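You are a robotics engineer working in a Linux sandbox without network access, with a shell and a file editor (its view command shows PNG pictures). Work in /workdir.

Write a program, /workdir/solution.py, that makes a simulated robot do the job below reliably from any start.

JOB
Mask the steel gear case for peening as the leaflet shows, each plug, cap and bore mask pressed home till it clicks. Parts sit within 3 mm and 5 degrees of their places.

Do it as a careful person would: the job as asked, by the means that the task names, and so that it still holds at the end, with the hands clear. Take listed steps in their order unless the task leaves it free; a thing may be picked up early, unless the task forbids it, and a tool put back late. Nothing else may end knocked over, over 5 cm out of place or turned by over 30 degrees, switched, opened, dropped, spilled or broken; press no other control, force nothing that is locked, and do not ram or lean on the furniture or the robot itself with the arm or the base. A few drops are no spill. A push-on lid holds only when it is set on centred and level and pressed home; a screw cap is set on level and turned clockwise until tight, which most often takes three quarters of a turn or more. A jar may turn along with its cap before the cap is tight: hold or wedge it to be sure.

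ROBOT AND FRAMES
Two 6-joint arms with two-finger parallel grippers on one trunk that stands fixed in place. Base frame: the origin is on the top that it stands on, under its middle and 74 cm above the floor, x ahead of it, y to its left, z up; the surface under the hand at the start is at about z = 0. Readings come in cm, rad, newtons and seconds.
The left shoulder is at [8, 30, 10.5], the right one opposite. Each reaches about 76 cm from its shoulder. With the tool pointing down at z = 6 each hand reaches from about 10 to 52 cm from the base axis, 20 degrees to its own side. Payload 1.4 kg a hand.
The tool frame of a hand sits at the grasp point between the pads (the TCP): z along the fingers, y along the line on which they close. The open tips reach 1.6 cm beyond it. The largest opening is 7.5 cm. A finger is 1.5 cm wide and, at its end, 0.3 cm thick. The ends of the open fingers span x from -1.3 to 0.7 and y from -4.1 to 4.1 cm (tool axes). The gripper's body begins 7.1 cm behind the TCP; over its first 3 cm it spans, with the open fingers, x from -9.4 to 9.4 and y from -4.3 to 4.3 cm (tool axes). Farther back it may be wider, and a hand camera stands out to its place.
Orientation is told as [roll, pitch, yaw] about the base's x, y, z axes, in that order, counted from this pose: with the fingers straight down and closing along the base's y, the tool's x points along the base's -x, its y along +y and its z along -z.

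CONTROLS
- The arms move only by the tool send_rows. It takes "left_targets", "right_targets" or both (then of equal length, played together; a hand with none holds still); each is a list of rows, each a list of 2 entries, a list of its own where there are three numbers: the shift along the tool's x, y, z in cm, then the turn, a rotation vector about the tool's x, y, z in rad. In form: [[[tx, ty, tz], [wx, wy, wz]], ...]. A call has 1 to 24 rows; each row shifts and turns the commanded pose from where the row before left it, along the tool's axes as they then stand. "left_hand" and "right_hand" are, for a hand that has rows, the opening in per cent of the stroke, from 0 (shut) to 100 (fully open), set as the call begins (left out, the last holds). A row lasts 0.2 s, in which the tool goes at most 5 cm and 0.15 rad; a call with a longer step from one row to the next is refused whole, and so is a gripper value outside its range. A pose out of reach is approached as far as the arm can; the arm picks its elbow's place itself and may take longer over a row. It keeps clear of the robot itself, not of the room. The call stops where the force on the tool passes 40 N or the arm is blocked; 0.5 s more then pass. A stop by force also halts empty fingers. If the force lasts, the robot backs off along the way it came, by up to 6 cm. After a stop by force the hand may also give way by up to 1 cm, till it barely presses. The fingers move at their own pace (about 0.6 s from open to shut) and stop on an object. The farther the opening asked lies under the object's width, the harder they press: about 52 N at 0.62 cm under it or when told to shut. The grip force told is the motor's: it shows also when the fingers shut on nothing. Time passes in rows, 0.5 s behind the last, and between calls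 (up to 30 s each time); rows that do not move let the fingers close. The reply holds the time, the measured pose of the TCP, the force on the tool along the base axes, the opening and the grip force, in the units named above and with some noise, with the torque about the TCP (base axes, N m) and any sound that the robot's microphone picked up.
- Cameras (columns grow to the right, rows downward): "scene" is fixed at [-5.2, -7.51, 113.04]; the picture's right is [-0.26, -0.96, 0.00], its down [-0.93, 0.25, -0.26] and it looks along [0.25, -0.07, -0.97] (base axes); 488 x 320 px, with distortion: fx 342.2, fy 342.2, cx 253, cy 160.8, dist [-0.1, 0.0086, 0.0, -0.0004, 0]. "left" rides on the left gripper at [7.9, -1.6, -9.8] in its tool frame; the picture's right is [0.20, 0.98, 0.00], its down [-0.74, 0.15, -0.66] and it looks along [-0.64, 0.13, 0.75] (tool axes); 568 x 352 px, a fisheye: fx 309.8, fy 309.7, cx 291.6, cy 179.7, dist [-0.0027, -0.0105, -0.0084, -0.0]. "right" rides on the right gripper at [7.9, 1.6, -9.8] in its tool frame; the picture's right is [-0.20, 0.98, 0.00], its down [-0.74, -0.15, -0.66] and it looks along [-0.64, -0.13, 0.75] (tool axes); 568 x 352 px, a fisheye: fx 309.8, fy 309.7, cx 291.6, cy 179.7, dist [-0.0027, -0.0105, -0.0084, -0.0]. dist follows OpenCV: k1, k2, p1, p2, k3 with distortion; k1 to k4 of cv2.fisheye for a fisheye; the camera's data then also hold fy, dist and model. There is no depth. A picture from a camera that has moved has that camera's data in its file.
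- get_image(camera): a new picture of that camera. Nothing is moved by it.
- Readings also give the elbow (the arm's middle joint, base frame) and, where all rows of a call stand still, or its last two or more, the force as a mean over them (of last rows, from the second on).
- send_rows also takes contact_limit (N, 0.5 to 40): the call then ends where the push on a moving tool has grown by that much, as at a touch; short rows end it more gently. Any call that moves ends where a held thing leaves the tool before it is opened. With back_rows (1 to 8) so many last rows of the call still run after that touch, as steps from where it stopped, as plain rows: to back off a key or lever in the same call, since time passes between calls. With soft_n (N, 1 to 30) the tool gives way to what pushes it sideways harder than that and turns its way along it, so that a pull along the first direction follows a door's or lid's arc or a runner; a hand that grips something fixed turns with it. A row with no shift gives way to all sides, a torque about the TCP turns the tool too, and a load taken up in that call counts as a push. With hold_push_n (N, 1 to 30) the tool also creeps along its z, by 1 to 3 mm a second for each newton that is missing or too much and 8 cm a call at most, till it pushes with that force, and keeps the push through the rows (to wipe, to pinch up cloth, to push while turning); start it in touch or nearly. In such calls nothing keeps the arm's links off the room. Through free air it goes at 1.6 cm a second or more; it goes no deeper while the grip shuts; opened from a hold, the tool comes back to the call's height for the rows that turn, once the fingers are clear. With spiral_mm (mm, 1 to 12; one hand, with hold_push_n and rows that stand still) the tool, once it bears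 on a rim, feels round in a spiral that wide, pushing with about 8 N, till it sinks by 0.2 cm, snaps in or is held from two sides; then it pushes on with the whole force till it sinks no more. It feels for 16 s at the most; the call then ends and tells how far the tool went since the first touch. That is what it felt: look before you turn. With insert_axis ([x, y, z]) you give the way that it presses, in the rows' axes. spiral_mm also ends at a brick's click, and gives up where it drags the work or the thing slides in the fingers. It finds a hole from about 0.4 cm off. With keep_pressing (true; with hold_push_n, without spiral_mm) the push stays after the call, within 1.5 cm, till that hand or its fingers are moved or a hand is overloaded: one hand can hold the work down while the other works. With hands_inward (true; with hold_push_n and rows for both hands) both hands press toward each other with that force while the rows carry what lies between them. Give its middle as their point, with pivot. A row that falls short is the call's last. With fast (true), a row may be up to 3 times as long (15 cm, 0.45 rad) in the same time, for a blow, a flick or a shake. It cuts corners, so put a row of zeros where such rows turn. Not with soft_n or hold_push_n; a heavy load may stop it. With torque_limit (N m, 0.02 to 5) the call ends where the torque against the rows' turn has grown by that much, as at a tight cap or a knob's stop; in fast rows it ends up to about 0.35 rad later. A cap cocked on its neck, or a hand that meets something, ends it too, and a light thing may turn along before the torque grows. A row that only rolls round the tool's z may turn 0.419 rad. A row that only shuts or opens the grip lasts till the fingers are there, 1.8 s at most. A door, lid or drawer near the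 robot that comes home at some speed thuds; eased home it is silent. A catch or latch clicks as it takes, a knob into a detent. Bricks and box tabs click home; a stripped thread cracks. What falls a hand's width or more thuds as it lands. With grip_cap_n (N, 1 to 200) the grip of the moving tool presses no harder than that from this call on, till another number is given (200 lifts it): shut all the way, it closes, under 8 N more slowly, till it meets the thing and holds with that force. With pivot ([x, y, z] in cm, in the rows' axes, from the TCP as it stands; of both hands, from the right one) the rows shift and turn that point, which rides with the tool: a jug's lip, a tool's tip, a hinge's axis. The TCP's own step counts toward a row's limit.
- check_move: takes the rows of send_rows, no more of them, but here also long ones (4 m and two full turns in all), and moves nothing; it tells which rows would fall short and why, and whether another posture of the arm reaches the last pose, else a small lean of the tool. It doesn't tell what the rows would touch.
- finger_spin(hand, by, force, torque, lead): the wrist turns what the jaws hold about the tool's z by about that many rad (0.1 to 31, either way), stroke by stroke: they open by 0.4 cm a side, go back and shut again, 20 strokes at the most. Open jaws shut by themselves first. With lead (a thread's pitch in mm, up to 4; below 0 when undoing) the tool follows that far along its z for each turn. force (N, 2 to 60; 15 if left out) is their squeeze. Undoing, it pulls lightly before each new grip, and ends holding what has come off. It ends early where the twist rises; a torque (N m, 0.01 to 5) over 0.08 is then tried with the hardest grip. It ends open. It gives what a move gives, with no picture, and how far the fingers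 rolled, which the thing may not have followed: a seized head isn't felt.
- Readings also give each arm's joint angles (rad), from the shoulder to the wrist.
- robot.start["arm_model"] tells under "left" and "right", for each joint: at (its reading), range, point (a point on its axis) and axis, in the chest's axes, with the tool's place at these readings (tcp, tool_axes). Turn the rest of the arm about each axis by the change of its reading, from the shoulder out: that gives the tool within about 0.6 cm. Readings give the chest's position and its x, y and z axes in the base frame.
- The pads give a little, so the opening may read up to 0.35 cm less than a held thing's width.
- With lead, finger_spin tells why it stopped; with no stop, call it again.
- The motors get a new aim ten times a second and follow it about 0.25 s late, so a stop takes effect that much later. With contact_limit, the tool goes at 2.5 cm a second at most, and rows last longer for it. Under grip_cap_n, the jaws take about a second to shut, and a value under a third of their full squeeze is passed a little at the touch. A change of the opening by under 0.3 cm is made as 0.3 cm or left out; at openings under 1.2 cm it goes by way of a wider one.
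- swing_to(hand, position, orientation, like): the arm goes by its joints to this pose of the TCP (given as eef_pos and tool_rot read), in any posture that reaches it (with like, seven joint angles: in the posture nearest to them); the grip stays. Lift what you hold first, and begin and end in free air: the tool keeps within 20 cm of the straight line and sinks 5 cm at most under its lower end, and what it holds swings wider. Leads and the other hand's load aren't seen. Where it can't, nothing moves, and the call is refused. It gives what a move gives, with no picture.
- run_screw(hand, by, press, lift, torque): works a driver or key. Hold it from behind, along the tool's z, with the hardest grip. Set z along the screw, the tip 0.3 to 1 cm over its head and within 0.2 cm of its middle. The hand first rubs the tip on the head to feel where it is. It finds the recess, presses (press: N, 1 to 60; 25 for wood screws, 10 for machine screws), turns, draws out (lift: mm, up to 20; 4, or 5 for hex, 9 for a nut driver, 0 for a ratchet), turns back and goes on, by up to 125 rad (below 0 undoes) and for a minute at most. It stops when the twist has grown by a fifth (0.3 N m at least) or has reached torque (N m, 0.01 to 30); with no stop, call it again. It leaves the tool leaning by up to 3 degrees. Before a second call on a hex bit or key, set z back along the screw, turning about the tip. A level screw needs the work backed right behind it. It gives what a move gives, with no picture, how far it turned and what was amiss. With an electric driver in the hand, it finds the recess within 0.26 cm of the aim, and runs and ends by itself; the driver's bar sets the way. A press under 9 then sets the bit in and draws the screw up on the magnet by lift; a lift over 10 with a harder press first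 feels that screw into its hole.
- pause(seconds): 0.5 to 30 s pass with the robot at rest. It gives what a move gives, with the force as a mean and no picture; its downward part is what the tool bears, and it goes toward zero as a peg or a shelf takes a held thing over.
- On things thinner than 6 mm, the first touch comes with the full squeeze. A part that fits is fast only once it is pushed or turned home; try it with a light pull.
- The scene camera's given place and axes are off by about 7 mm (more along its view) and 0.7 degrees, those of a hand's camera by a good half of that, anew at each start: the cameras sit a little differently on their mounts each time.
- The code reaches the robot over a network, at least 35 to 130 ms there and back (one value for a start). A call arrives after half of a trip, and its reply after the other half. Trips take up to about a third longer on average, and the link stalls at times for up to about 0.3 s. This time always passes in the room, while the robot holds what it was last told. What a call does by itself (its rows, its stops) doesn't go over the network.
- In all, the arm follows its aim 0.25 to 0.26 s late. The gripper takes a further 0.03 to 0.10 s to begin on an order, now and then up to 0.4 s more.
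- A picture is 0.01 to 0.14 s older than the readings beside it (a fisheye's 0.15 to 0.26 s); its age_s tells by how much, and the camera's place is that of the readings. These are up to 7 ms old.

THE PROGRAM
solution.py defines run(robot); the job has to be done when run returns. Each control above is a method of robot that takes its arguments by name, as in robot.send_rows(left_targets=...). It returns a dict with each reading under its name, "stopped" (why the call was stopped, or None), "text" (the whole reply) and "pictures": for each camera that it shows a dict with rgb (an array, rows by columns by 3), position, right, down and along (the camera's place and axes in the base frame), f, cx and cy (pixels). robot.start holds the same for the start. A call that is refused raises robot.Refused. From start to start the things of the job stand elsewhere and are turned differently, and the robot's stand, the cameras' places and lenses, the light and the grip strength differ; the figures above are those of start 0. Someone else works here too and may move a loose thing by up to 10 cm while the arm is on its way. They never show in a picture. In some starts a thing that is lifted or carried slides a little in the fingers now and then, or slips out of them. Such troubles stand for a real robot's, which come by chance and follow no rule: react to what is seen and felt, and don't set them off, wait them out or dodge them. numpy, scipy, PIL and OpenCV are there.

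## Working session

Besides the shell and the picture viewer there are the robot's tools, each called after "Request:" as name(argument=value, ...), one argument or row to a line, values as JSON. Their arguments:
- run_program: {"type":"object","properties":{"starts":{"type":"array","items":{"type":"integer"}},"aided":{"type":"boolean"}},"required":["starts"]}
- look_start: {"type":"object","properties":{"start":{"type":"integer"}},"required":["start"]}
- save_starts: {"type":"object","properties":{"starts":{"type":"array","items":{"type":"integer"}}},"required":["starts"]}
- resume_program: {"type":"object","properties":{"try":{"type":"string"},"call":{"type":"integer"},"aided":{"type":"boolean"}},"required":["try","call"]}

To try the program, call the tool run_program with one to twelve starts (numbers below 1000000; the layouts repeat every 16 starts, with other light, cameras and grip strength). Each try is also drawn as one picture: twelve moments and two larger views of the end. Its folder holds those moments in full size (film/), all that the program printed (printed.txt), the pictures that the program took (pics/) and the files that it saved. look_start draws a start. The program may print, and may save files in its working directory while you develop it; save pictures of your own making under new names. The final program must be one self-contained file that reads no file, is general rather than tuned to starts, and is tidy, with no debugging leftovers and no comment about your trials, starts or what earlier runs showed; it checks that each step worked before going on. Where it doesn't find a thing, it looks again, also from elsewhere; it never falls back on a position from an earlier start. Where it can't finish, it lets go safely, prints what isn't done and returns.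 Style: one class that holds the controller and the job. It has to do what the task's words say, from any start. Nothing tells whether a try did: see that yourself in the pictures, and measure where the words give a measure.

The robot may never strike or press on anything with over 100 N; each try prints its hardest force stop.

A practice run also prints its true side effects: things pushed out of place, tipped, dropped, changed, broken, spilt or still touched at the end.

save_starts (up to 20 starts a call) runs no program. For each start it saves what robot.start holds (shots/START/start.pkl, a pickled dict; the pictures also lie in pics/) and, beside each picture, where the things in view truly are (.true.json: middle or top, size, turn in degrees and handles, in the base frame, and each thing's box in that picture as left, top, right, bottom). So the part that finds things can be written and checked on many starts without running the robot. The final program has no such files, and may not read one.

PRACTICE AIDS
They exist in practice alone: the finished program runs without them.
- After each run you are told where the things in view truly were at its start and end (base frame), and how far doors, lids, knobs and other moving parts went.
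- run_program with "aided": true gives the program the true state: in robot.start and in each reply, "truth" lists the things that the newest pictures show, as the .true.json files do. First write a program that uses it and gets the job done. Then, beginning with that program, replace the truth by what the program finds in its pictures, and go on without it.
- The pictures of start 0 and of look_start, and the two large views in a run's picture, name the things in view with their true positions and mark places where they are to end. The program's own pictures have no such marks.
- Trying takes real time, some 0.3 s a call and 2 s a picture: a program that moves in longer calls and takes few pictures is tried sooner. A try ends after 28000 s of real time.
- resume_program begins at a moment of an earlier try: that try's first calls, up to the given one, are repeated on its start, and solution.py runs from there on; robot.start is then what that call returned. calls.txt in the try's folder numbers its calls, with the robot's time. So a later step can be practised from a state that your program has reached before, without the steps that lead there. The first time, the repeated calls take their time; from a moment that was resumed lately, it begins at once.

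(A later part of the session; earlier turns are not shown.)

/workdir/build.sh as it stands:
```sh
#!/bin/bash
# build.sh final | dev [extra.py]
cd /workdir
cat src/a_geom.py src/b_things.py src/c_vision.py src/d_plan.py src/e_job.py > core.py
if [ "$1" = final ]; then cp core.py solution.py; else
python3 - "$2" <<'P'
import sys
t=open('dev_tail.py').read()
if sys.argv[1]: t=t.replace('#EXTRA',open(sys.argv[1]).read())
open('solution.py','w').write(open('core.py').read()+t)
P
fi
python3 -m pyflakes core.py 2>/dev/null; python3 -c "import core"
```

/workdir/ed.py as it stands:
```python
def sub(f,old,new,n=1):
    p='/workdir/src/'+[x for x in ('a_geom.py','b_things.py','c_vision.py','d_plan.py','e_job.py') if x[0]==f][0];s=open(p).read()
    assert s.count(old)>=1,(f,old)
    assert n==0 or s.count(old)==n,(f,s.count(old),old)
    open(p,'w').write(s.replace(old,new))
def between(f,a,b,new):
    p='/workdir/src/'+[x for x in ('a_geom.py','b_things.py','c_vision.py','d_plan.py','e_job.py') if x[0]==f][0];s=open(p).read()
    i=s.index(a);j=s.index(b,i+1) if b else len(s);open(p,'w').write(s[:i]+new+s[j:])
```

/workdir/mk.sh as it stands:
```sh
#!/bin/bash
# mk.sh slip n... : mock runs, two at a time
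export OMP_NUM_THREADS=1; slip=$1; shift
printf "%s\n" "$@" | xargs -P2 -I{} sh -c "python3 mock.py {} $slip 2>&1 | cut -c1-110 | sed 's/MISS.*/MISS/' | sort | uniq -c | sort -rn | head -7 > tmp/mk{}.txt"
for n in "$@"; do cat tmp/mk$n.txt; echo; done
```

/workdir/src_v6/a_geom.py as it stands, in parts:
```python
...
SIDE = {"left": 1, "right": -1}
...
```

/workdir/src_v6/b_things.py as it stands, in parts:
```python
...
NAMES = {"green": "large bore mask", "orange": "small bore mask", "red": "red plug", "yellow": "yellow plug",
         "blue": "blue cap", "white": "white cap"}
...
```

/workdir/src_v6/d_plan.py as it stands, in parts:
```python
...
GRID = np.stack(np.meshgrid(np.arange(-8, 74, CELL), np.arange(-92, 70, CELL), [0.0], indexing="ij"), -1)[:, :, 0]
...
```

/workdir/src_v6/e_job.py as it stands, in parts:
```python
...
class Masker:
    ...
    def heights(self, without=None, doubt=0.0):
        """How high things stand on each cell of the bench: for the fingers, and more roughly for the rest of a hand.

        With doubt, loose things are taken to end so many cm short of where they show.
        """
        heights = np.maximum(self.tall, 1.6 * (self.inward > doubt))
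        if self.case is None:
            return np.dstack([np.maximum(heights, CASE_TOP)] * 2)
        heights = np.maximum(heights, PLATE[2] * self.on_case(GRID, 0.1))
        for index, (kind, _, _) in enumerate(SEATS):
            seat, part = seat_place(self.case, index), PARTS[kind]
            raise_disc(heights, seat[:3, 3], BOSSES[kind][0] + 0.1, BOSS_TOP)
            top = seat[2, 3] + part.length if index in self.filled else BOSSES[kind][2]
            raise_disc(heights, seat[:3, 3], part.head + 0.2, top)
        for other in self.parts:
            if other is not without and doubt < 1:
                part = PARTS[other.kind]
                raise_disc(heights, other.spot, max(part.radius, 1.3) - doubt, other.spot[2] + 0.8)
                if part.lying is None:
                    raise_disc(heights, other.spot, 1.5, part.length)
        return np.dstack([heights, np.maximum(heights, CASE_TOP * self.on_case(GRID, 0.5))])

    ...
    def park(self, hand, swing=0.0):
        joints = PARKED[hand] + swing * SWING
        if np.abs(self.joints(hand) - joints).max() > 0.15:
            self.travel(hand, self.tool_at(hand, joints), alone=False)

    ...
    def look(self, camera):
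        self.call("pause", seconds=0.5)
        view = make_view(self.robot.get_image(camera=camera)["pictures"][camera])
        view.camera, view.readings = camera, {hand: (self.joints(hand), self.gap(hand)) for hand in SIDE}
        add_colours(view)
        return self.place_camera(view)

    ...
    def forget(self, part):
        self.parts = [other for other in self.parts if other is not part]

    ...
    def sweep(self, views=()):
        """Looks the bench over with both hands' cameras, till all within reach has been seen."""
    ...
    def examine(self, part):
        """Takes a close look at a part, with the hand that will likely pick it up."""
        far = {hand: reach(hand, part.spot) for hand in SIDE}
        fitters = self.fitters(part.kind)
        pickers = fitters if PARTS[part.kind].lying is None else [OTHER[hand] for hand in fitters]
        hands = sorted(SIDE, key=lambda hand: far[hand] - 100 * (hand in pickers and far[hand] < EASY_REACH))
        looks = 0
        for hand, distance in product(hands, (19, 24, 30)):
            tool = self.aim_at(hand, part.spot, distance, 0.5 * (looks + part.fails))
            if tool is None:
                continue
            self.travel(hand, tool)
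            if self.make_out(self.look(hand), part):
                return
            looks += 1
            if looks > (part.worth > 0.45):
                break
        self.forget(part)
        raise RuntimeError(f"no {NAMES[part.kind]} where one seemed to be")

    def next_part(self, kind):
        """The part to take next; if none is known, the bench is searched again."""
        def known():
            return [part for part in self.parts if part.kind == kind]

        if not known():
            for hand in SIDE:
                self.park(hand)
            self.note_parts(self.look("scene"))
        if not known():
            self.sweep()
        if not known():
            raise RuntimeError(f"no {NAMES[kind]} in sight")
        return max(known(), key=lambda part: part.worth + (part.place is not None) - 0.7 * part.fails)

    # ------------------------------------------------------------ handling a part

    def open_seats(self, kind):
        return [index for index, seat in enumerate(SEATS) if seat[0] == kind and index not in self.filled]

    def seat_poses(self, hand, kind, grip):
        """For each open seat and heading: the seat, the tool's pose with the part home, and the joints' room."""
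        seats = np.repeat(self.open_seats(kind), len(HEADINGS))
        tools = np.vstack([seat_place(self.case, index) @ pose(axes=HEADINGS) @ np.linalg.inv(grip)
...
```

View /workdir/runs/019_start47/film.png

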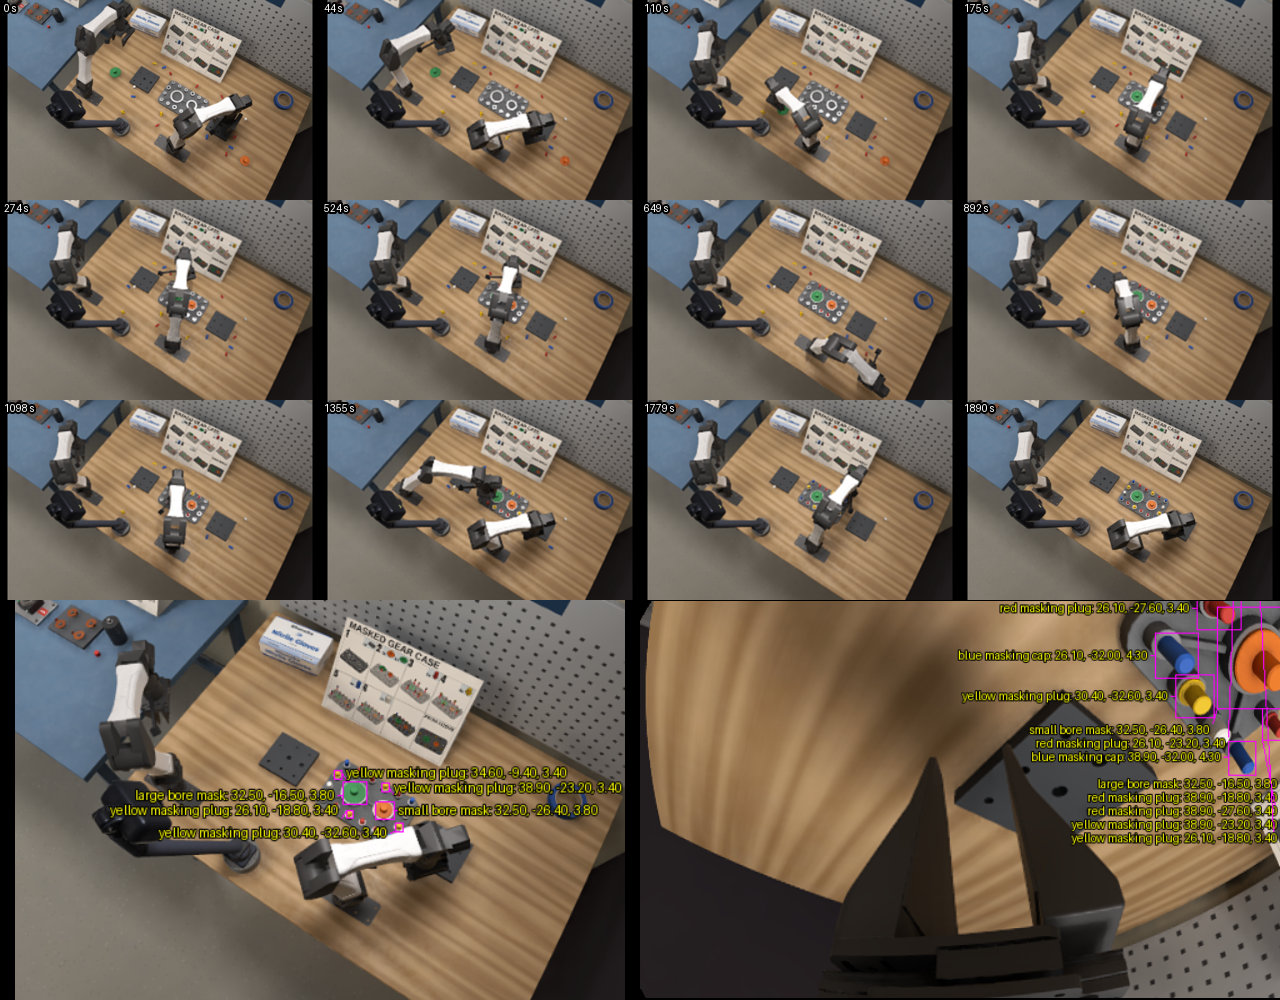

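```bash
cd /workdir && cat > p1.py <<'P'
from ed import *
sub('e','''        heights = np.maximum(self.tall, 1.6 * (self.inward > doubt))
''','''        heights = np.maximum(self.tall, 1.6 * (self.inward > doubt))
        if not doubt:
            # What stands at the very back may have an upright face, like a box.
            heights = np.maximum(heights, 10 * ((self.tall > 0) & (GRID[..., 0] > 53)))
''')
sub('e','''            if other is not without and doubt < 1:
''','''            if other is not without and other.worth and doubt < 1:
''')
sub('e','''product(hands, (19, 24, 30))''','''product(hands, (19, 30, 24))''')
sub('e','''        self.forget(part)
        raise RuntimeError(f"no {NAMES[part.kind]} where one seemed to be")
''','''        part.worth = 0.0
        raise RuntimeError(f"no {NAMES[part.kind]} where one seemed to be")
''')
between('e','''    def next_part(self, kind):''','''    # ------------------------------------------------------------ handling a part''','''    def next_part(self, kind):
        """The part to take next; if there is no likely one, the bench is searched again."""
        if not any(part.kind == kind and part.worth >= 0.5 for part in self.parts):
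            for hand in SIDE:
                self.park(hand)
            self.sweep([self.look("scene")])
        known = [part for part in self.parts if part.kind == kind and part.worth]
        if not known:
            raise RuntimeError(f"no {NAMES[kind]} in sight")
        return max(known, key=lambda part: part.worth + (part.place is not None) - 0.7 * part.fails)

''')
P
cat ed.py; python3 p1.py; diff -r src src_v6; cat src/c_vision.py
```

```text
def sub(f,old,new,n=1):
    p='/workdir/src/'+[x for x in ('a_geom.py','b_things.py','c_vision.py','d_plan.py','e_job.py') if x[0]==f][0];s=open(p).read()
    assert s.count(old)>=1,(f,old)
    assert n==0 or s.count(old)==n,(f,s.count(old),old)
    open(p,'w').write(s.replace(old,new))
def between(f,a,b,new):
    p='/workdir/src/'+[x for x in ('a_geom.py','b_things.py','c_vision.py','d_plan.py','e_job.py') if x[0]==f][0];s=open(p).read()
    i=s.index(a);j=s.index(b,i+1) if b else len(s);open(p,'w').write(s[:i]+new+s[j:])
diff -r src/e_job.py src_v6/e_job.py
144,146d143
<         if not doubt:
<             # What stands at the very back may have an upright face, like a box.
<             heights = np.maximum(heights, 10 * ((self.tall > 0) & (GRID[..., 0] > 53)))
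156c153
<             if other is not without and other.worth and doubt < 1:
---
>             if other is not without and doubt < 1:
662c659
<         for hand, distance in product(hands, (19, 30, 24)):
---
>         for hand, distance in product(hands, (19, 24, 30)):
672c669
<         part.worth = 0.0
---
>         self.forget(part)
676,677c673,677
<         """The part to take next; if there is no likely one, the bench is searched again."""
<         if not any(part.kind == kind and part.worth >= 0.5 for part in self.parts):
---
>         """The part to take next; if none is known, the bench is searched again."""
>         def known():
>             return [part for part in self.parts if part.kind == kind]
> 
>         if not known():
680,682c680,683
<             self.sweep([self.look("scene")])
<         known = [part for part in self.parts if part.kind == kind and part.worth]
<         if not known:
---
>             self.note_parts(self.look("scene"))
>         if not known():
>             self.sweep()
>         if not known():
684c685
<         return max(known, key=lambda part: part.worth + (part.place is not None) - 0.7 * part.fails)
---
>         return max(known(), key=lambda part: part.worth + (part.place is not None) - 0.7 * part.fails)
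# ---------------------------------------------------------------- pictures

def make_view(picture):
    axes = Rotation.from_matrix(np.array([picture[name] for name in ("right", "down", "along")], float).T)
    return SimpleNamespace(rgb=np.asarray(picture["rgb"]), told=pose(picture["position"], axes.as_matrix()),
                           focal=np.array([picture["f"], picture.get("fy", picture["f"])], float),
                           centre=np.array([picture["cx"], picture["cy"]], float),
                           dist=np.array(picture.get("dist", np.zeros(5)), float),
                           fisheye=picture.get("model") == "fisheye")


def lens_gain(view, square):
    k = view.dist
    if view.fisheye:
        return 1 + square * (k[0] + square * (k[1] + square * (k[2] + square * k[3])))
    return 1 + square * (k[0] + square * (k[1] + square * k[4]))


def pixels(view, points):
    """Where points, given in the camera's frame, show in its picture."""
    off = np.hypot(points[..., 0], points[..., 1]) + 1e-9
    if view.fisheye:
        spread = np.minimum(np.arctan2(off, points[..., 2]), 1.25)
    else:
        spread = np.minimum(off / np.maximum(points[..., 2], 1e-3), 1.5)
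    return points[..., :2] * (spread * lens_gain(view, spread ** 2) / off)[..., None] * view.focal + view.centre


def project(view, points):
    return pixels(view, (np.asarray(points, float) - view.pose[:3, 3]) @ view.pose[:3, :3])


def rays(view, spots):
    """The directions, in the base frame, in which these pixels look."""
    flat = (np.asarray(spots, float) - view.centre) / view.focal
    seen = np.linalg.norm(flat, axis=-1, keepdims=True) + 1e-9
    spread = seen
    for _ in range(8):
        spread = np.minimum(seen / lens_gain(view, spread ** 2), 1.3)
    angle = spread if view.fisheye else np.arctan(spread)
    return np.concatenate([flat / seen * np.sin(angle), np.cos(angle)], -1) @ view.pose[:3, :3].T


def on_level(view, spots, height):
    """Where the rays of these pixels meet a level plane."""
    way = rays(view, spots)
    return view.pose[:3, 3] + way * ((height - view.pose[2, 3]) / np.minimum(way[..., 2], -1e-3))[..., None]


def inside(view, spots, border=0):
    size = np.array(view.rgb.shape[1::-1])
    return ((spots >= border) & (spots <= size - 1 - border)).all(-1)


def sample(image, spots):
    if image.ndim == 3:
        return np.stack([sample(image[..., channel], spots) for channel in range(image.shape[2])], -1)
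    return map_coordinates(image, [spots[..., 1], spots[..., 0]], output=np.float32, order=1, mode="nearest")


def fill_hull(mask, spots, value=1):
    hull = cv2.convexHull(np.round(np.clip(spots, -2000, 2000) * 8).astype(np.int32))
    cv2.fillConvexPoly(mask, hull, value, shift=3)


def grown(mask, by):
    return cv2.dilate(mask.astype(np.uint8), cv2.getStructuringElement(cv2.MORPH_ELLIPSE, (2 * by + 1,) * 2))


def slopes(view, blur):
    grey = cv2.GaussianBlur(np.sqrt(view.rgb.mean(2, dtype=np.float32) + 5), (0, 0), blur)
    return np.dstack([cv2.Sobel(grey, cv2.CV_32F, 1, 0), cv2.Sobel(grey, cv2.CV_32F, 0, 1)]) / 8


def edge_pixels(view, seen, points, ways):
    """Pixels and unit normals of a thing's edge points, for its pose in the camera's frame."""
    spots = pixels(view, carry(seen, points))
    along = unit(pixels(view, carry(seen, points + 0.01 * ways)) - spots)
    return spots, np.stack([along[:, 1], -along[:, 0]], -1)


def edge_match(slope, spots, normals, cap):
    """How much better the picture's edges run along the expected ones than across them, for each point."""
    column = np.clip(np.round(spots[..., 0]).astype(int), 0, slope.shape[1] - 1)
    row = np.clip(np.round(spots[..., 1]).astype(int), 0, slope.shape[0] - 1)
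    right, down = slope[row, column, 0], slope[row, column, 1]
    return (np.minimum(np.abs(right * normals[:, 0] + down * normals[:, 1]), cap)
            - np.minimum(np.abs(right * normals[:, 1] - down * normals[:, 0]), cap))


def fit_edges(view, seen, edges, strength, reaches, stiffness, expected=None):
    """Moves a thing's pose in the camera's frame till its edges lie on those of the picture.

    edges(pose) gives its edge points and their ways, strength(spots, normals, reach) how much of an edge
    shows at pixels along each normal (1 is a clear one). Stiffness holds the pose near the expected one.
    """
    expected = seen if expected is None else expected
    nudges = nudge(np.eye(6) * 1e-4)
    for reach in reaches:
        points, ways = edges(seen)
        spots, normals = edge_pixels(view, seen, points, ways)
        keep = inside(view, spots, 4)
        points, spots, normals = points[keep], spots[keep], normals[keep]
        if len(points) < 8:
            return None
        offsets = np.arange(-reach, reach + 0.01, 0.5)
        shown = strength(spots[:, None] + normals[:, None] * offsets[:, None], normals[:, None], reach)
        best = (shown * (1 - 0.3 * (offsets / reach) ** 2)).argmax(1)
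        middle, rows = np.clip(best, 1, len(offsets) - 2), np.arange(len(best))
        before, peak, after = (shown[rows, middle + k] for k in (-1, 0, 1))
        off = offsets[middle] + np.clip(0.25 * (before - after) / np.minimum(before - 2 * peak + after, -1e-6),
                                        -0.5, 0.5)
        trust = np.where((best == middle) & (peak > 0.2), np.minimum(peak, 1), 0)
        goal = spots + normals * off[:, None]
        for _ in range(4):
            spots = pixels(view, carry(seen, points))
            miss = ((goal - spots) * normals).sum(1)
            rates = ((pixels(view, carry(seen @ nudges, points)) - spots) * normals).sum(-1).T / 1e-4
            weight = trust / (1 + (miss / (0.25 * reach)) ** 2) / (0.4 * reach) ** 2
            firmness, pull = rates.T @ (rates * weight[:, None]), rates.T @ (miss * weight)
            step = np.linalg.solve(firmness + stiffness, pull + stiffness @ step_between(seen, expected))
            seen = seen @ nudge(step)
    hits = (trust > 0) & (np.abs(miss) < 0.9)
    return SimpleNamespace(seen=seen, firmness=firmness, hits=int(hits.sum()),
                           share=hits.sum() / max(1, (shown.max(1) >= 0).sum()),
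                           scatter=np.sqrt((trust * np.minimum(miss ** 2, 1)).sum() / max(trust.sum(), 1)))


def outline(view, seen, shape, squash=1.0):
    """The points that make the silhouette of a round part, which a grip may have squashed along its y."""
    circle, hulls = ring(36) * [1, squash, 1], []
    for piece in shape:
        corners = np.vstack([circle * radius + UP * height for height, radius in piece])
        spots = pixels(view, carry(seen, corners))
        order = cv2.convexHull(spots.astype(np.float32), returnPoints=False).ravel()
        hulls.append((corners[order], spots[order]))
    points, ways = [], []
    for corners, spots in hulls:
        corners, spots = np.vstack([corners, corners[:1]]), np.vstack([spots, spots[:1]])
        run = np.r_[0, np.cumsum(np.linalg.norm(np.diff(spots, axis=0), axis=1))]
        marks = np.linspace(0, run[-1], int(np.clip(run[-1] / 2, 8, 110)), endpoint=False)
        piece = np.clip(np.searchsorted(run, marks, side="right") - 1, 0, len(run) - 2)
        way = corners[piece + 1] - corners[piece]
        here = corners[piece] + way * ((marks - run[piece]) / (np.diff(run)[piece] + 1e-9))[:, None]
        at, free = pixels(view, carry(seen, here)), np.ones(len(here), bool)
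        for others, hull in hulls:
            if len(others) != len(corners) - 1 or not np.array_equal(others, corners[:-1]):
                side = unit(np.roll(hull, -1, 0) - hull)
                free &= (((at[:, None] - hull) * side[:, ::-1] * [1, -1]).sum(-1)).max(1) > 1.0
        points.append(here[free])
        ways.append(unit(way[free]))
    return np.vstack(points), np.vstack(ways)


def silhouette(view, place, shape, mask, corner=(0, 0), upper=np.inf):
    """Draws a part into a mask, or only so many cm of it from its top down."""
    for piece in shape:
        corners = carry(place, np.vstack([ring(16) * radius + UP * height for height, radius in piece]))
        fill_hull(mask, project(view, corners[corners[:, 2] > corners[:, 2].max() - upper]) - corner)
    return mask


def ramp(values, zero, one):
    return np.clip((values - zero) / (one - zero), 0, 1)


def near_mean(image, weights):
    """For each pixel, the weighted mean of the nearest pixels that have any weight."""
    total, weight = (sum(share * cv2.GaussianBlur(values[::4, ::4].astype(np.float32), (0, 0), blur)
                         for share, blur in ((1, 3), (0.02, 14))) for values in (image * weights, weights))
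    return cv2.resize((total + 1.2e-4) / (weight + 2e-4), image.shape[::-1])


def add_colours(view):
    """Says for each pixel how much it looks like each kind of part, with the bench's wood as the measure."""
    rgb = cv2.GaussianBlur(view.rgb.astype(np.float32), (0, 0), 0.6) + 1
    hue, depth, light = np.moveaxis(cv2.cvtColor(rgb[::4, ::4] / 256, cv2.COLOR_RGB2HSV), -1, 0)
    wooden = (hue > 22) & (hue < 42) & (depth > 0.3) & (depth < 0.68) & (light > 0.3) & (light < 0.98)
    view.tones = rgb.copy()
    if wooden.sum() > 2000:
        wood = np.median(rgb[::4, ::4][wooden] / rgb[::4, ::4, 1][wooden][:, None], 0)
        rgb *= (np.array([1.26, 1.0, 0.71]) / wood).astype(np.float32)
    hue, depth, light = np.moveaxis(cv2.cvtColor(rgb / 256, cv2.COLOR_RGB2HSV), -1, 0)
    hue = (hue + 60) % 360 - 60
    lit, redness = ramp(light, 0.06, 0.13), rgb[..., 0] / rgb[..., 1]
    view.wood = (redness < 1.48) & (hue > 21) & (hue < 50) & (depth > 0.26) & (depth < 0.72) & (light > 0.2)
    wood_light, wood_depth = (near_mean(image, view.wood * ramp(light, 0.3, 0.6)) for image in (light, depth))
    white = ramp(light / wood_light, 0.7, 0.9) * ramp(depth / wood_depth, 0.7, 0.5)
    view.light, view.bare = light, view.wood & (depth > 0.34)
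    view.like = {
        "red": ramp(hue, 19, 14) * ramp(hue, -40, -20) * ramp(depth, 0.45, 0.62) * lit,
        "orange": ramp(hue, 12, 17) * ramp(redness, 1.42, 1.58) * ramp(depth, 0.45, 0.55) * lit,
        "yellow": ramp(hue, 33, 38) * ramp(hue, 70, 60) * ramp(depth, 0.52, 0.7) * lit,
        "green": ramp(hue, 75, 100) * ramp(hue, 180, 160) * ramp(depth, 0.2, 0.38) * lit,
        "blue": ramp(hue, 190, 205) * ramp(hue, 260, 240) * ramp(depth, 0.25, 0.45) * ramp(light, 0.05, 0.12),
        "white": cv2.morphologyEx(white, cv2.MORPH_OPEN, np.ones((3, 3))),
    }
    view.coloured = sum(view.like[kind] for kind in ORDER if kind != "white") > 0.5


def hidden_by_fingers(view, points):
    """Whether a finger stands between the camera and these points."""
    trail = points[:, None] + unit(view.pose[:3, 3] - points)[:, None] * np.arange(0.1, 9, 0.14)[:, None]
    hidden = np.zeros(len(points), bool)
    for tool, gap in view.hands:
        if np.linalg.norm(points.mean(0) - tool[:3, 3]) < 12:
            hidden |= in_fingers(carry(np.linalg.inv(tool), trail), gap, 0.05).any(1)
    return hidden


def part_strength(view, kind):
    """Edge strength for a part: a change of colour, with the part's own colour on the inner side only."""
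    def strength(spots, normals, reach):
        outer, inner = (sample(view.tones, spots + by * normals) for by in (0.5, -0.5))
        change = np.linalg.norm((outer - inner) / (inner.mean(1, keepdims=True) + 12), axis=-1)
        if kind == "white":
            return change / 0.1
        inner, outer = (sample(view.like[kind], spots + by * normals) for by in (-2, 2.5))
        return change / 0.12 * ramp(inner, 0.1, 0.4) * ramp(outer, 0.95, 0.6)

    return strength


def track_part(view, kind, place, spread, span, squash=1.0, hinge=None):
    """Fits a part whose pose is roughly known, after searching so many pixels (span) round it.

    Spread is the doubt in cm across and along the view, and in rad: about the hinge alone, if one is given.
    """
    part, strength = PARTS[kind], part_strength(view, kind)
    from_base = np.linalg.inv(view.pose)

    def edges(seen):
        points, ways = outline(view, seen, part.shape, squash)
        shown = ~hidden_by_fingers(view, carry(view.pose @ seen, points))
        return points[shown], ways[shown]

    seen = expected = from_base @ place
    sight = unit(middle(seen, kind))
    points, ways = edges(seen)
    if len(points) < 8 or not inside(view, pixels(view, middle(seen, kind)), 5):
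        return None
    if span:
        spots, normals = edge_pixels(view, seen, points[::2], ways[::2])
        shifts = np.array(list(product(np.linspace(-span, span, 2 * int(span / 1.4) + 1), repeat=2)))
        score = np.minimum(strength(spots[:, None] + shifts, normals[:, None], 2), 1.5).mean(0)
        shift = shifts[(score * (1 - 0.2 * (shifts ** 2).sum(1) / span ** 2)).argmax()]
        way = rays(view, pixels(view, middle(seen, kind)) + shift) @ view.pose[:3, :3]
        seen = shifted(seen, (way - sight) * np.linalg.norm(middle(seen, kind)))
    to_middle = adjoint(pose(-UP * part.length / 2))
    sight = sight @ seen[:3, :3]
    stiffness = np.diag([spread[0] ** -2] * 3 + [spread[2] ** -2] * 2 + [1e4])
    stiffness[:3, :3] += np.outer(sight, sight) * (spread[1] ** -2 - spread[0] ** -2)
    if hinge is not None:
        hinge = hinge @ place[:3, :3]
        stiffness[3:, 3:] = 2500 * np.eye(3) + np.outer(hinge, hinge) * (spread[2] ** -2 - 2500)
    fit = fit_edges(view, seen, edges, strength, (4, 3, 2, 2), to_middle.T @ stiffness @ to_middle, expected)
    if fit:
        fit.place = view.pose @ fit.seen
    return fit


def blobs(view, kind):
    """The patches of a kind's colour that are large enough for it: each one's place on the bench, and its pixels."""
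    part = PARTS[kind]
    count, labels, boxes, centres = cv2.connectedComponentsWithStats(
        ((view.like[kind] > 0.5) & ~view.blocked).astype(np.uint8))
    spots = on_level(view, centres, 1.6 if kind == "white" else min(part.radius, 1.2))
    sizes = boxes[:, 4] * ((spots - view.pose[:3, 3]) ** 2).sum(1) / view.focal.prod()
    usual = np.pi * part.radius ** 2 if part.lying is None else part.length * 2 * part.head * 0.85
    return [SimpleNamespace(spot=spots[k], centre=centres[k], mask=labels == k, size=sizes[k] / usual)
            for k in range(1, count) if boxes[k, 4] >= 5 and 0.25 < sizes[k] / usual < 3]


def resting_guesses(view, kind, blob, floors):
    """Poses in which a part may rest where the patch shows, the best match first."""
    part = PARTS[kind]
    tilts = [0] if part.lying is None else [part.lying, 0.85, np.pi - 0.85, np.pi, 0]
    reach = int(2.5 * np.sqrt(blob.mask.sum())) + 8
    corner = np.maximum(np.round(blob.centre).astype(int) - reach, 0)
    window = np.s_[corner[1]:corner[1] + 2 * reach, corner[0]:corner[0] + 2 * reach]
    shown, free = blob.mask[window], ~view.blocked[window]
    lit, guesses = 0.6 if kind == "white" else np.inf, []
    for floor, tilt in product(floors, tilts):
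        best = []
        for heading in np.radians(np.arange(0, 360 if 0 < tilt < np.pi else 1, 12)):
            place = pose(axes=turn(UP * heading) @ turn([0, tilt, 0]))
            height = floor - underside(place, kind) + middle(place, kind)[2]
            place, centre = shifted(place, -middle(place, kind)), blob.centre
            for _ in range(3):
                moved = shifted(place, on_level(view, centre, height))
                drawn = (silhouette(view, moved, part.shape, np.zeros(shown.shape, np.uint8), corner, lit) > 0) & free
                if drawn.any():
                    centre = centre + blob.centre - corner - np.argwhere(drawn).mean(0)[::-1]
            best.append(((drawn & shown).sum() / (drawn | shown).sum(), moved))
        usual = tilt == part.lying or (tilt == 0 and kind in ("green", "orange", "white"))
        guesses += [SimpleNamespace(match=match, place=place, odd=(not usual) + 0.5 * (floor > 0))
                    for match, place in sorted(best, key=lambda guess: -guess[0])[:1]]
    return sorted(guesses, key=lambda guess: 0.04 * guess.odd - guess.match)


def slid(view, place, point, rise):
    """A part's pose when it is moved along the line of sight to one of its points, so that it rises by so much."""
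    sight = point - view.pose[:3, 3]
    return shifted(place, sight * rise / sight[2])


def flipped(place, kind):
    return place @ pose(UP * PARTS[kind].length, DOWN)


def cap_evidence(view, kind, place, squash=1.0):
    """How strongly a picture says that a cap lies as given (above zero) or the other way round (below zero).

    The closed end has bevelled corners. The open end is darker in its middle than on its rim.
    """
    facing = unit(view.pose[:3, 3] - middle(place, kind)) @ place[:3, 2]
    fits = [track_part(view, kind, tried, (0.4, 0.3, 0.1), 0, squash) for tried in (place, flipped(place, kind))]
    if None in fits:
        return 0.0
    tones = []
    for radii, percent in (((0.12, 0.24, 0.33), 15), ((PARTS[kind].head - 0.13,), 20)):
        points = carry(fits[int(facing > 0)].place, np.vstack([ring(24) * [r, r * squash, 0] for r in radii]))
        points = points[~hidden_by_fingers(view, points)]
        tones.append(np.percentile(sample(view.light, project(view, points)), percent) if len(points) else 1.0)
    closed = np.clip((tones[0] / (tones[1] + 1e-3) - 0.88) / 0.08, -4, 2) * ramp(abs(facing), 0.2, 0.4)
    bevel = 12 * (fits[1].scatter - fits[0].scatter) * ramp(abs(facing), 0.75, 0.55)
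    return (np.sign(facing) * closed + bevel) * ramp(max(fit.share for fit in fits), 0.55, 0.85)


def case_strength(view, covered):
    by_blur = {}

    def strength(spots, normals, reach):
        if reach not in by_blur:
            by_blur[reach] = slopes(view, 0.4 + 0.16 * reach)
        across = np.abs((sample(by_blur[reach], spots) * normals).sum(-1)) / 0.6
        return np.where(sample(covered, spots[:, spots.shape[1] // 2])[:, None] > 0.5, -1, across)

    return strength


def search_case(view, seen, filled, covered):
    """The case's pose in a hand camera's frame, when the camera's own pose is off by centimetres."""
    points, ways = (array[::2] for array in case_edges(filled))
    slope = slopes(view, 2.0) * (1 - covered[..., None])
    shifts = np.array(list(product(range(-48, 49, 3), repeat=2)))
    best = (-np.inf,)
    for rise, yaw in product((-1.6, -0.8, 0, 0.8, 1.6), (-0.05, 0, 0.05)):
        tried = seen @ pose(UP * rise, turn(UP * yaw))
        spots, normals = edge_pixels(view, tried, points, ways)
        keep = inside(view, spots)
        score = edge_match(slope, spots[keep] + shifts[:, None], normals[keep], 0.3).sum(1)
        if keep.any() and score.max() > best[0]:
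            best = (score.max(), tried, spots[keep], shifts[score.argmax()])
    if len(best) == 1:
        return seen
    _, tried, spots, shift = best
    before, after = (rays(view, at) @ view.pose[:3, :3] for at in (spots, spots + shift))
    return pose(axes=Rotation.align_vectors(after, before)[0].as_matrix()) @ tried


def find_case_from_above(view, filled):
    """The best place for the case in the scene picture, and how much it stands out from any other place."""
    cell, half = 0.3, 56
    xs, ys = np.arange(-5, 72, cell), np.arange(-80, 62, cell)
    spots = project(view, np.stack(np.meshgrid(xs, ys, [BOSS_TOP], indexing="ij"), -1)[:, :, 0])
    above = SimpleNamespace(rgb=sample(view.rgb.astype(np.float32), spots))
    slope = slopes(above, 0.9) * inside(view, spots)[..., None]
    steep = np.linalg.norm(slope, axis=-1) + 1e-6
    doubled = (slope[..., 1] + 1j * slope[..., 0]) ** 2 / steep ** 2 * np.minimum(steep, 0.5)
    points, ways = case_edges(filled)
    yaws, scores = np.radians(np.arange(0, 360, 2.5)), []
    for yaw in yaws:
        row, column = (np.round(points @ turn(UP * yaw).T / cell).astype(int)[:, :2] + half).T
        pattern = np.zeros((2 * half + 1,) * 2, complex)
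        pattern[row, column] = -((ways[:, 0] + 1j * ways[:, 1]) * np.exp(1j * yaw)) ** 2 / len(points)
        scores.append(sum(cv2.filter2D(side(doubled).astype(np.float32), -1, side(pattern).astype(np.float32),
                                       borderType=cv2.BORDER_CONSTANT) for side in (np.real, np.imag)))
    scores = np.array(scores)
    yaw, row, column = np.unravel_index(scores.argmax(), scores.shape)
    elsewhere = np.hypot(xs[:, None] - xs[row], ys - ys[column]) > 6
    return pose([xs[row], ys[column], 0], turn(UP * yaws[yaw])), scores.max() / scores.max(0)[elsewhere].max()
```

```bash
cd /workdir && ./build.sh dev && awk 'length>120' core.py; ./mk.sh 0 3 6; sed -n 1,200p mock.py | grep -n "slip\|argv\|move" | head -20
```

```text
      1 The case is masked.
      1 3 seated 18 t 1259 calls 1057 pics 156 real 36

      1 The case is masked.
      1 COLLISION right 739 [22.1 11.7  1.7] -0.26
      1 6 seated 18 t 1284 calls 1068 pics 155 real 36

10:    def __init__(s,n,slip=0):
11:        s.rng=rng=np.random.default_rng(n);k=n%16;s.slip=slip
68:            if hand in p['hands'] and s.rng.random()<s.slip: s.drop(p,1.5);s.g[hand]=0
79:    def check_move(s,**k): return dict(text='every row is in reach')
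156:    n=int(sys.argv[1]);os.makedirs(f'/workdir/tmp/m{n}',exist_ok=True);src=open('/workdir/solution.py').read();os.chdir(f'/workdir/tmp/m{n}')
157:    m=Mock(n,float(sys.argv[2]) if len(sys.argv)>2 else 0);G={};exec(compile(src,'/workdir/solution.py','exec'),G);t=time.time();G['run'](m)
```

```bash
cd /workdir && ./mk.sh 0.03 1 4 7 10; grep -c "sweep" tmp/m1/notes.txt tmp/m4/notes.txt tmp/m7/notes.txt tmp/m10/notes.txt; grep -n "^\[7[0-9][0-9] " tmp/m6/notes.txt | sed -n 1,12p | cut -c1-120; sed -n 40,100p mock.py
```

```text
      1 Trouble: the red plug slipped out of the right hand.
      1 The case is masked.
      1 1 seated 18 t 1224 calls 1017 pics 154 real 36

      5 Trouble: no white cap where one seemed to be.
      4 Trouble: no white cap in sight.
      1 Trouble: the white cap slipped out of the right hand.
      1 Trouble: the white cap slipped out of the left hand.
      1 Trouble: the red plug slipped out of the right hand.
      1 Trouble: the large bore mask slipped out of the left hand.
      1 Trouble: the blue cap slipped out of the right hand.

      8 Trouble: lost sight of a blue cap.
      7 Trouble: no blue cap where one seemed to be.
      5 Trouble: the blue cap does not lie in the fingers as it should.
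      2 Trouble: the blue cap slipped out of the right hand.
      1 Not fitted: blue cap, white cap, white cap.
      1 7 seated 16 t 1610 calls 1503 pics 259 real 58

      7 Trouble: the blue cap does not lie in the fingers as it should.
      7 Trouble: no blue cap where one seemed to be.
      6 Trouble: lost sight of a blue cap.
      4 Trouble: no yellow plug where one seemed to be.
      2 Trouble: the blue cap slipped out of the left hand.
      2 Trouble: lost sight of a yellow plug.
      1 Trouble: the yellow plug slipped out of the right hand.

tmp/m1/notes.txt:1
tmp/m4/notes.txt:30
tmp/m7/notes.txt:7
tmp/m10/notes.txt:13
421:[707 t=745 real=23] pass_on left
427:[720 t=757 real=23] fit right
443:[738 t=788 real=23] fetch yellow
444:[738 t=788 real=23] examine ('yellow', array([ 8.28, -0.31,  1.1 ]))
450:[745 t=795 real=24] pick ('yellow', array([ 8.11, -0.3 ,  1.11]))
456:[760 t=807 real=24] put_down right
457:[767 t=814 real=24] fetch yellow
458:[767 t=814 real=24] pick ('yellow', array([24.  , 14.  ,  1.03]))
465:[781 t=824 real=25] pass_on left
471:[796 t=839 real=25] fit right
        if any((np.abs(carry(np.linalg.inv(r),[c])[0,:2])<6.5+m).all() for r in s.racks): return 1.6
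        return 0
    def rest(s,kind,c,R):
        P=pose(axes=R);return shifted(P,(np.array(c)-middle(P,kind))*[1,1,0]+UP*(s.floor(c)-underside(P,kind)))
    def fk(s,h,q): return arm_foot(SIDE[h],s.E[h])@arm_shape(SIDE[h],q+joint_error(SIDE[h],q,s.E[h]))[0]
    def tool(s,h): return s.fk(h,s.q[h])
    def reply(s,stopped=None,text=''):
        r=dict(stopped=stopped,text=text,clock=s.t,heard='snap' if text else None)
        for h in SIDE:
            T=arm_shape(SIDE[h],s.q[h])[0];r[h+'_eef_pos']=T[:3,3].round(2).tolist();r[h+'_tool_rot']=Rotation.from_matrix(T[:3,:3]@DOWN).as_euler('xyz').round(3).tolist()
            r[h+'_finger_gap']=s.g[h];r[h+'_gripper_force']=0;r[h+'_ft_force']=r[h+'_mean force']=[0,0,0]
        return r
    def drop(s,p,far=0):
        k=p['kind'];z=p['P'][:3,2];t=0 if (z[2]>.9 and PARTS[k].is_cap) or PARTS[k].lying is None else PARTS[k].lying
        p['hands']={};p['P']=s.rest(k,middle(p['P'],k)+s.rng.normal(0,.1+far,3),turn(UP*(np.arctan2(z[1],z[0])+s.rng.normal(0,.05+far)))@turn([0,t,0]))
    def setq(s,h,q):
        s.q[h]=q;T=s.tool(h)
        for p in s.parts:
            if h in p['hands'] and p['seat'] is None: p['P']=T@p['hands'][h]
        pts=carry(T,np.vstack(finger_points(s.g[h])))
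        L=carry(np.linalg.inv(s.leaf),carry(T,hand_points(s.g[h])))
        if pts[:,2].min()<-.25 or ((L[:,0]*1.37>L[:,2]+1)&(abs(L[:,1])<21)).any(): print('COLLISION',h,s.calls,T[:3,3].round(1),pts[:,2].min().round(2))
    def swing_to(s,hand,position,orientation):
        q=joints_for(SIDE[hand],pose(position,Rotation.from_euler('xyz',orientation).as_matrix()@DOWN));s.calls+=1
        if (q<JOINT_LOW-.01).any() or (q>JOINT_HIGH+.01).any(): raise Refused('reach')
        for x in np.linspace(s.q[hand],q,8): s.setq(hand,x)
        s.t+=1.5
        for p in s.parts:
            if hand in p['hands'] and s.rng.random()<s.slip: s.drop(p,1.5);s.g[hand]=0
        return s.reply()
    def contact(s,h,qn):
        for p in s.parts:
            if h in p['hands'] and p['seat'] is None:
                qs=np.linspace(s.q[h],qn,40);F=(s.fk(h,qs)@p['hands'][h])[:,:3,3]
                i=min(range(18),key=lambda i:np.linalg.norm(seat_place(s.case,i)[:2,3]-F[-1,:2]));S=seat_place(s.case,i)[:3,3]
                if np.linalg.norm(S[:2]-F[-1,:2])<1.2 and F[-1,2]<F[0,2]-.01:
                    d=S[2]+way_in(SEATS[i][0])-F[:,2];k=np.abs(d).argmin();lim=.75*way_in(SEATS[i][0]) if np.linalg.norm(S[:2]-F[k,:2])<.25 or d[0]>.5 else 0.1
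                    return qs[max(0,(d<=lim).sum()-1)]
        return qn
    def check_move(s,**k): return dict(text='every row is in reach')
    def pause(s,seconds): s.t+=seconds;s.calls+=1;return s.reply()
    def send_rows(s,**k):
        h='left' if 'left_targets' in k else 'right';s.calls+=1;text=''
        assert 1<=len(k[h+'_targets'])<=24
        if h+'_hand' in k:
            assert 0<=k[h+'_hand']<=100
            g=k[h+'_hand']*.075;T=s.tool(h)
            for p in s.parts:
                if h in p['hands'] and g>s.g[h]:
                    del p['hands'][h]
                    if not p['hands'] and p['seat'] is None: s.drop(p)
                elif g<s.g[h]:
                    G=np.linalg.inv(T)@p['P'];pr=PARTS[p['kind']].profile
                    pts=carry(G,np.vstack([ring(24)*np.interp(z,pr[:,0]+1e-6*np.arange(len(pr)),pr[:,1])+UP*z for z in np.arange(0,pr[-1,0]+.01,.1)]))
                    m=(pts[:,2]<TIP)&(pts[:,2]>-3)&(pts[:,0]<EDGE)&(pts[:,0]>np.interp(pts[:,2],FINGER[:,0],FINGER[:,1]))&(abs(pts[:,1])<s.g[h]/2+.2)
                    if m.any() and np.ptp(pts[m,1])>g:
                        g=np.ptp(pts[m,1])-PAD_GIVE;p['hands'][h]=G if p['seat'] is not None else centred(G,p['kind'])
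            s.g[h]=g
        T=arm_shape(SIDE[h],s.q[h])[0]
        for a,b in k[h+'_targets']:
            if np.linalg.norm(a)>5 or np.linalg.norm(b)>.15: raise Refused(f'long row {a} {b}')
```

```bash
cd /workdir && grep -H "slipped out" runs/01[5-9]*/notes.txt | cut -c1-120; ls runs | tail -30 | tr '\n' ' '; grep -H "left the tool" runs/01[5-9]*/notes.txt | cut -c1-140; for n in 4 7 10; do echo == $n; grep -A12 "slipped" tmp/m$n/notes.txt | grep "^\[\|^!!" | tail -14 | cut -c1-110; done; sed -n 34,41p mock.py
```

```text
runs/016_start22/notes.txt:!! the yellow plug slipped out of the left hand
runs/016_start22/notes.txt:!! the yellow plug slipped out of the left hand
runs/016_start22/notes.txt:!! the yellow plug slipped out of the left hand
runs/016_start27/notes.txt:!! the yellow plug slipped out of the left hand
runs/019_start49/notes.txt:!! the blue cap slipped out of the left hand
012_start10 012_start3 012_start4 013_start0 014_start0 015_start0 016_start16 016_start18 016_start19 016_start22 016_start26 016_start27 016_start29 016_start31 018_start33 018_start35 018_start36 018_start37 018_start39 018_start40 018_start41 018_start44 019_start34 019_start38 019_start46 019_start47 019_start49 019_start52 019_start56 019_start57 runs/016_start18/notes.txt:   reply 927 send_rows stopped in row 1 (left hand): the held thing left the tool; the commanded pose is now the 
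runs/016_start22/notes.txt:   reply 752 swing_to stopped (left hand): the held thing left the tool; the commanded pose is now the measured o
runs/016_start22/notes.txt:!! the left arm did not get through: stopped (left hand): the held thing left the tool; the commanded pose is now
runs/016_start22/notes.txt:   reply 772 swing_to stopped (left hand): the held thing left the tool; the commanded pose is now the measured o
runs/016_start22/notes.txt:!! the left arm did not get through: stopped (left hand): the held thing left the tool; the commanded pose is now
runs/016_start22/notes.txt:   reply 920 swing_to stopped (left hand): the held thing left the tool; the commanded pose is now the measured o
runs/016_start22/notes.txt:!! the left arm did not get through: stopped (left hand): the held thing left the tool; the commanded pose is now
runs/016_start26/notes.txt:   reply 717 send_rows stopped in row 1 (right hand): the held thing left the tool; the commanded pose is now the
runs/016_start27/notes.txt:   reply 902 swing_to stopped (left hand): the held thing left the tool; the commanded pose is now the measured o
runs/016_start27/notes.txt:!! the left arm did not get through: stopped (left hand): the held thing left the tool; the commanded pose is now
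runs/019_start49/notes.txt:   reply 1051 swing_to stopped (left hand): the held thing left the tool; the commanded pose is now the measured 
runs/019_start49/notes.txt:!! the left arm did not get through: stopped (left hand): the held thing left the tool; the commanded pose is now
== 4
[1277 t=1297 real=42] back_off
[1277 t=1297 real=42] fetch white
[1277 t=1297 real=42] examine ('white', array([33.82,  9.08,  0.8 ]))
[1282 t=1300 real=42] pick ('white', array([35.8 ,  9.83,  2.5 ]))
!! the white cap slipped out of the right hand
[1311 t=1326 real=43] back_off
[1311 t=1326 real=43] fetch white
[1311 t=1326 real=43] examine ('white', array([ 34.38, -26.73,   0.8 ]))
!! no white cap where one seemed to be
[1320 t=1331 real=43] back_off
[1320 t=1331 real=43] fetch white
[1323 t=1333 real=43] sweep
!! no white cap in sight
[1358 t=1359 real=44] back_off
== 7
!! the blue cap slipped out of the right hand
[1026 t=1060 real=32] back_off
[1027 t=1061 real=32] fetch blue
[1027 t=1061 real=32] examine ('blue', array([18.23,  4.41,  0.68]))
[1032 t=1065 real=32] pick ('blue', array([18.22,  4.4 ,  0.73]))
!! the blue cap slipped out of the right hand
[1634 t=1537 real=54] back_off
[1634 t=1537 real=54] fetch blue
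[1634 t=1537 real=54] examine ('blue', array([ 38.87, -38.11,   0.8 ]))
!! no blue cap where one seemed to be
[1643 t=1543 real=54] back_off
[1643 t=1543 real=54] fetch blue
[1646 t=1545 real=54] sweep
[1678 t=1567 real=55] examine ('blue', array([ 26.57, -39.23,   0.68]))
== 10
!! the blue cap slipped out of the left hand
[1322 t=1251 real=49] back_off
[1323 t=1252 real=49] fetch blue
[1323 t=1252 real=49] examine ('blue', array([35. , -0. ,  0.8]))
!! no blue cap where one seemed to be
[1335 t=1262 real=49] back_off
[1335 t=1262 real=49] fetch blue
[1335 t=1262 real=49] examine ('blue', array([17. , 12. ,  0.8]))
!! the blue cap slipped out of the left hand
[1864 t=1659 real=70] back_off
[1864 t=1659 real=70] fetch blue
[1864 t=1659 real=70] examine ('blue', array([16.03, -1.87,  0.8 ]))
!! no blue cap where one seemed to be
[1876 t=1669 real=70] back_off
        for h in SIDE:
            T=pose(st[h+'_eef_pos'],Rotation.from_euler('xyz',st[h+'_tool_rot']).as_matrix()@DOWN);s.q[h]=joints_for(SIDE[h],T)
            s.mt[h]=np.linalg.inv(T)@make_view(st['pictures'][h]).told;s.me[h]=nudge(np.r_[rng.normal(0,.3,3),rng.normal(0,.005,3)])
        s.start=s.reply();s.start['pictures']={c:s.picture(c) for c in('left','right','scene')}
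    def floor(s,c,m=0):
        if (np.abs(carry(np.linalg.inv(s.case),[c])[0,:2])<np.array(PLATE[:2])+m).all(): return 1.5
        if any((np.abs(carry(np.linalg.inv(r),[c])[0,:2])<6.5+m).all() for r in s.racks): return 1.6
        return 0
```

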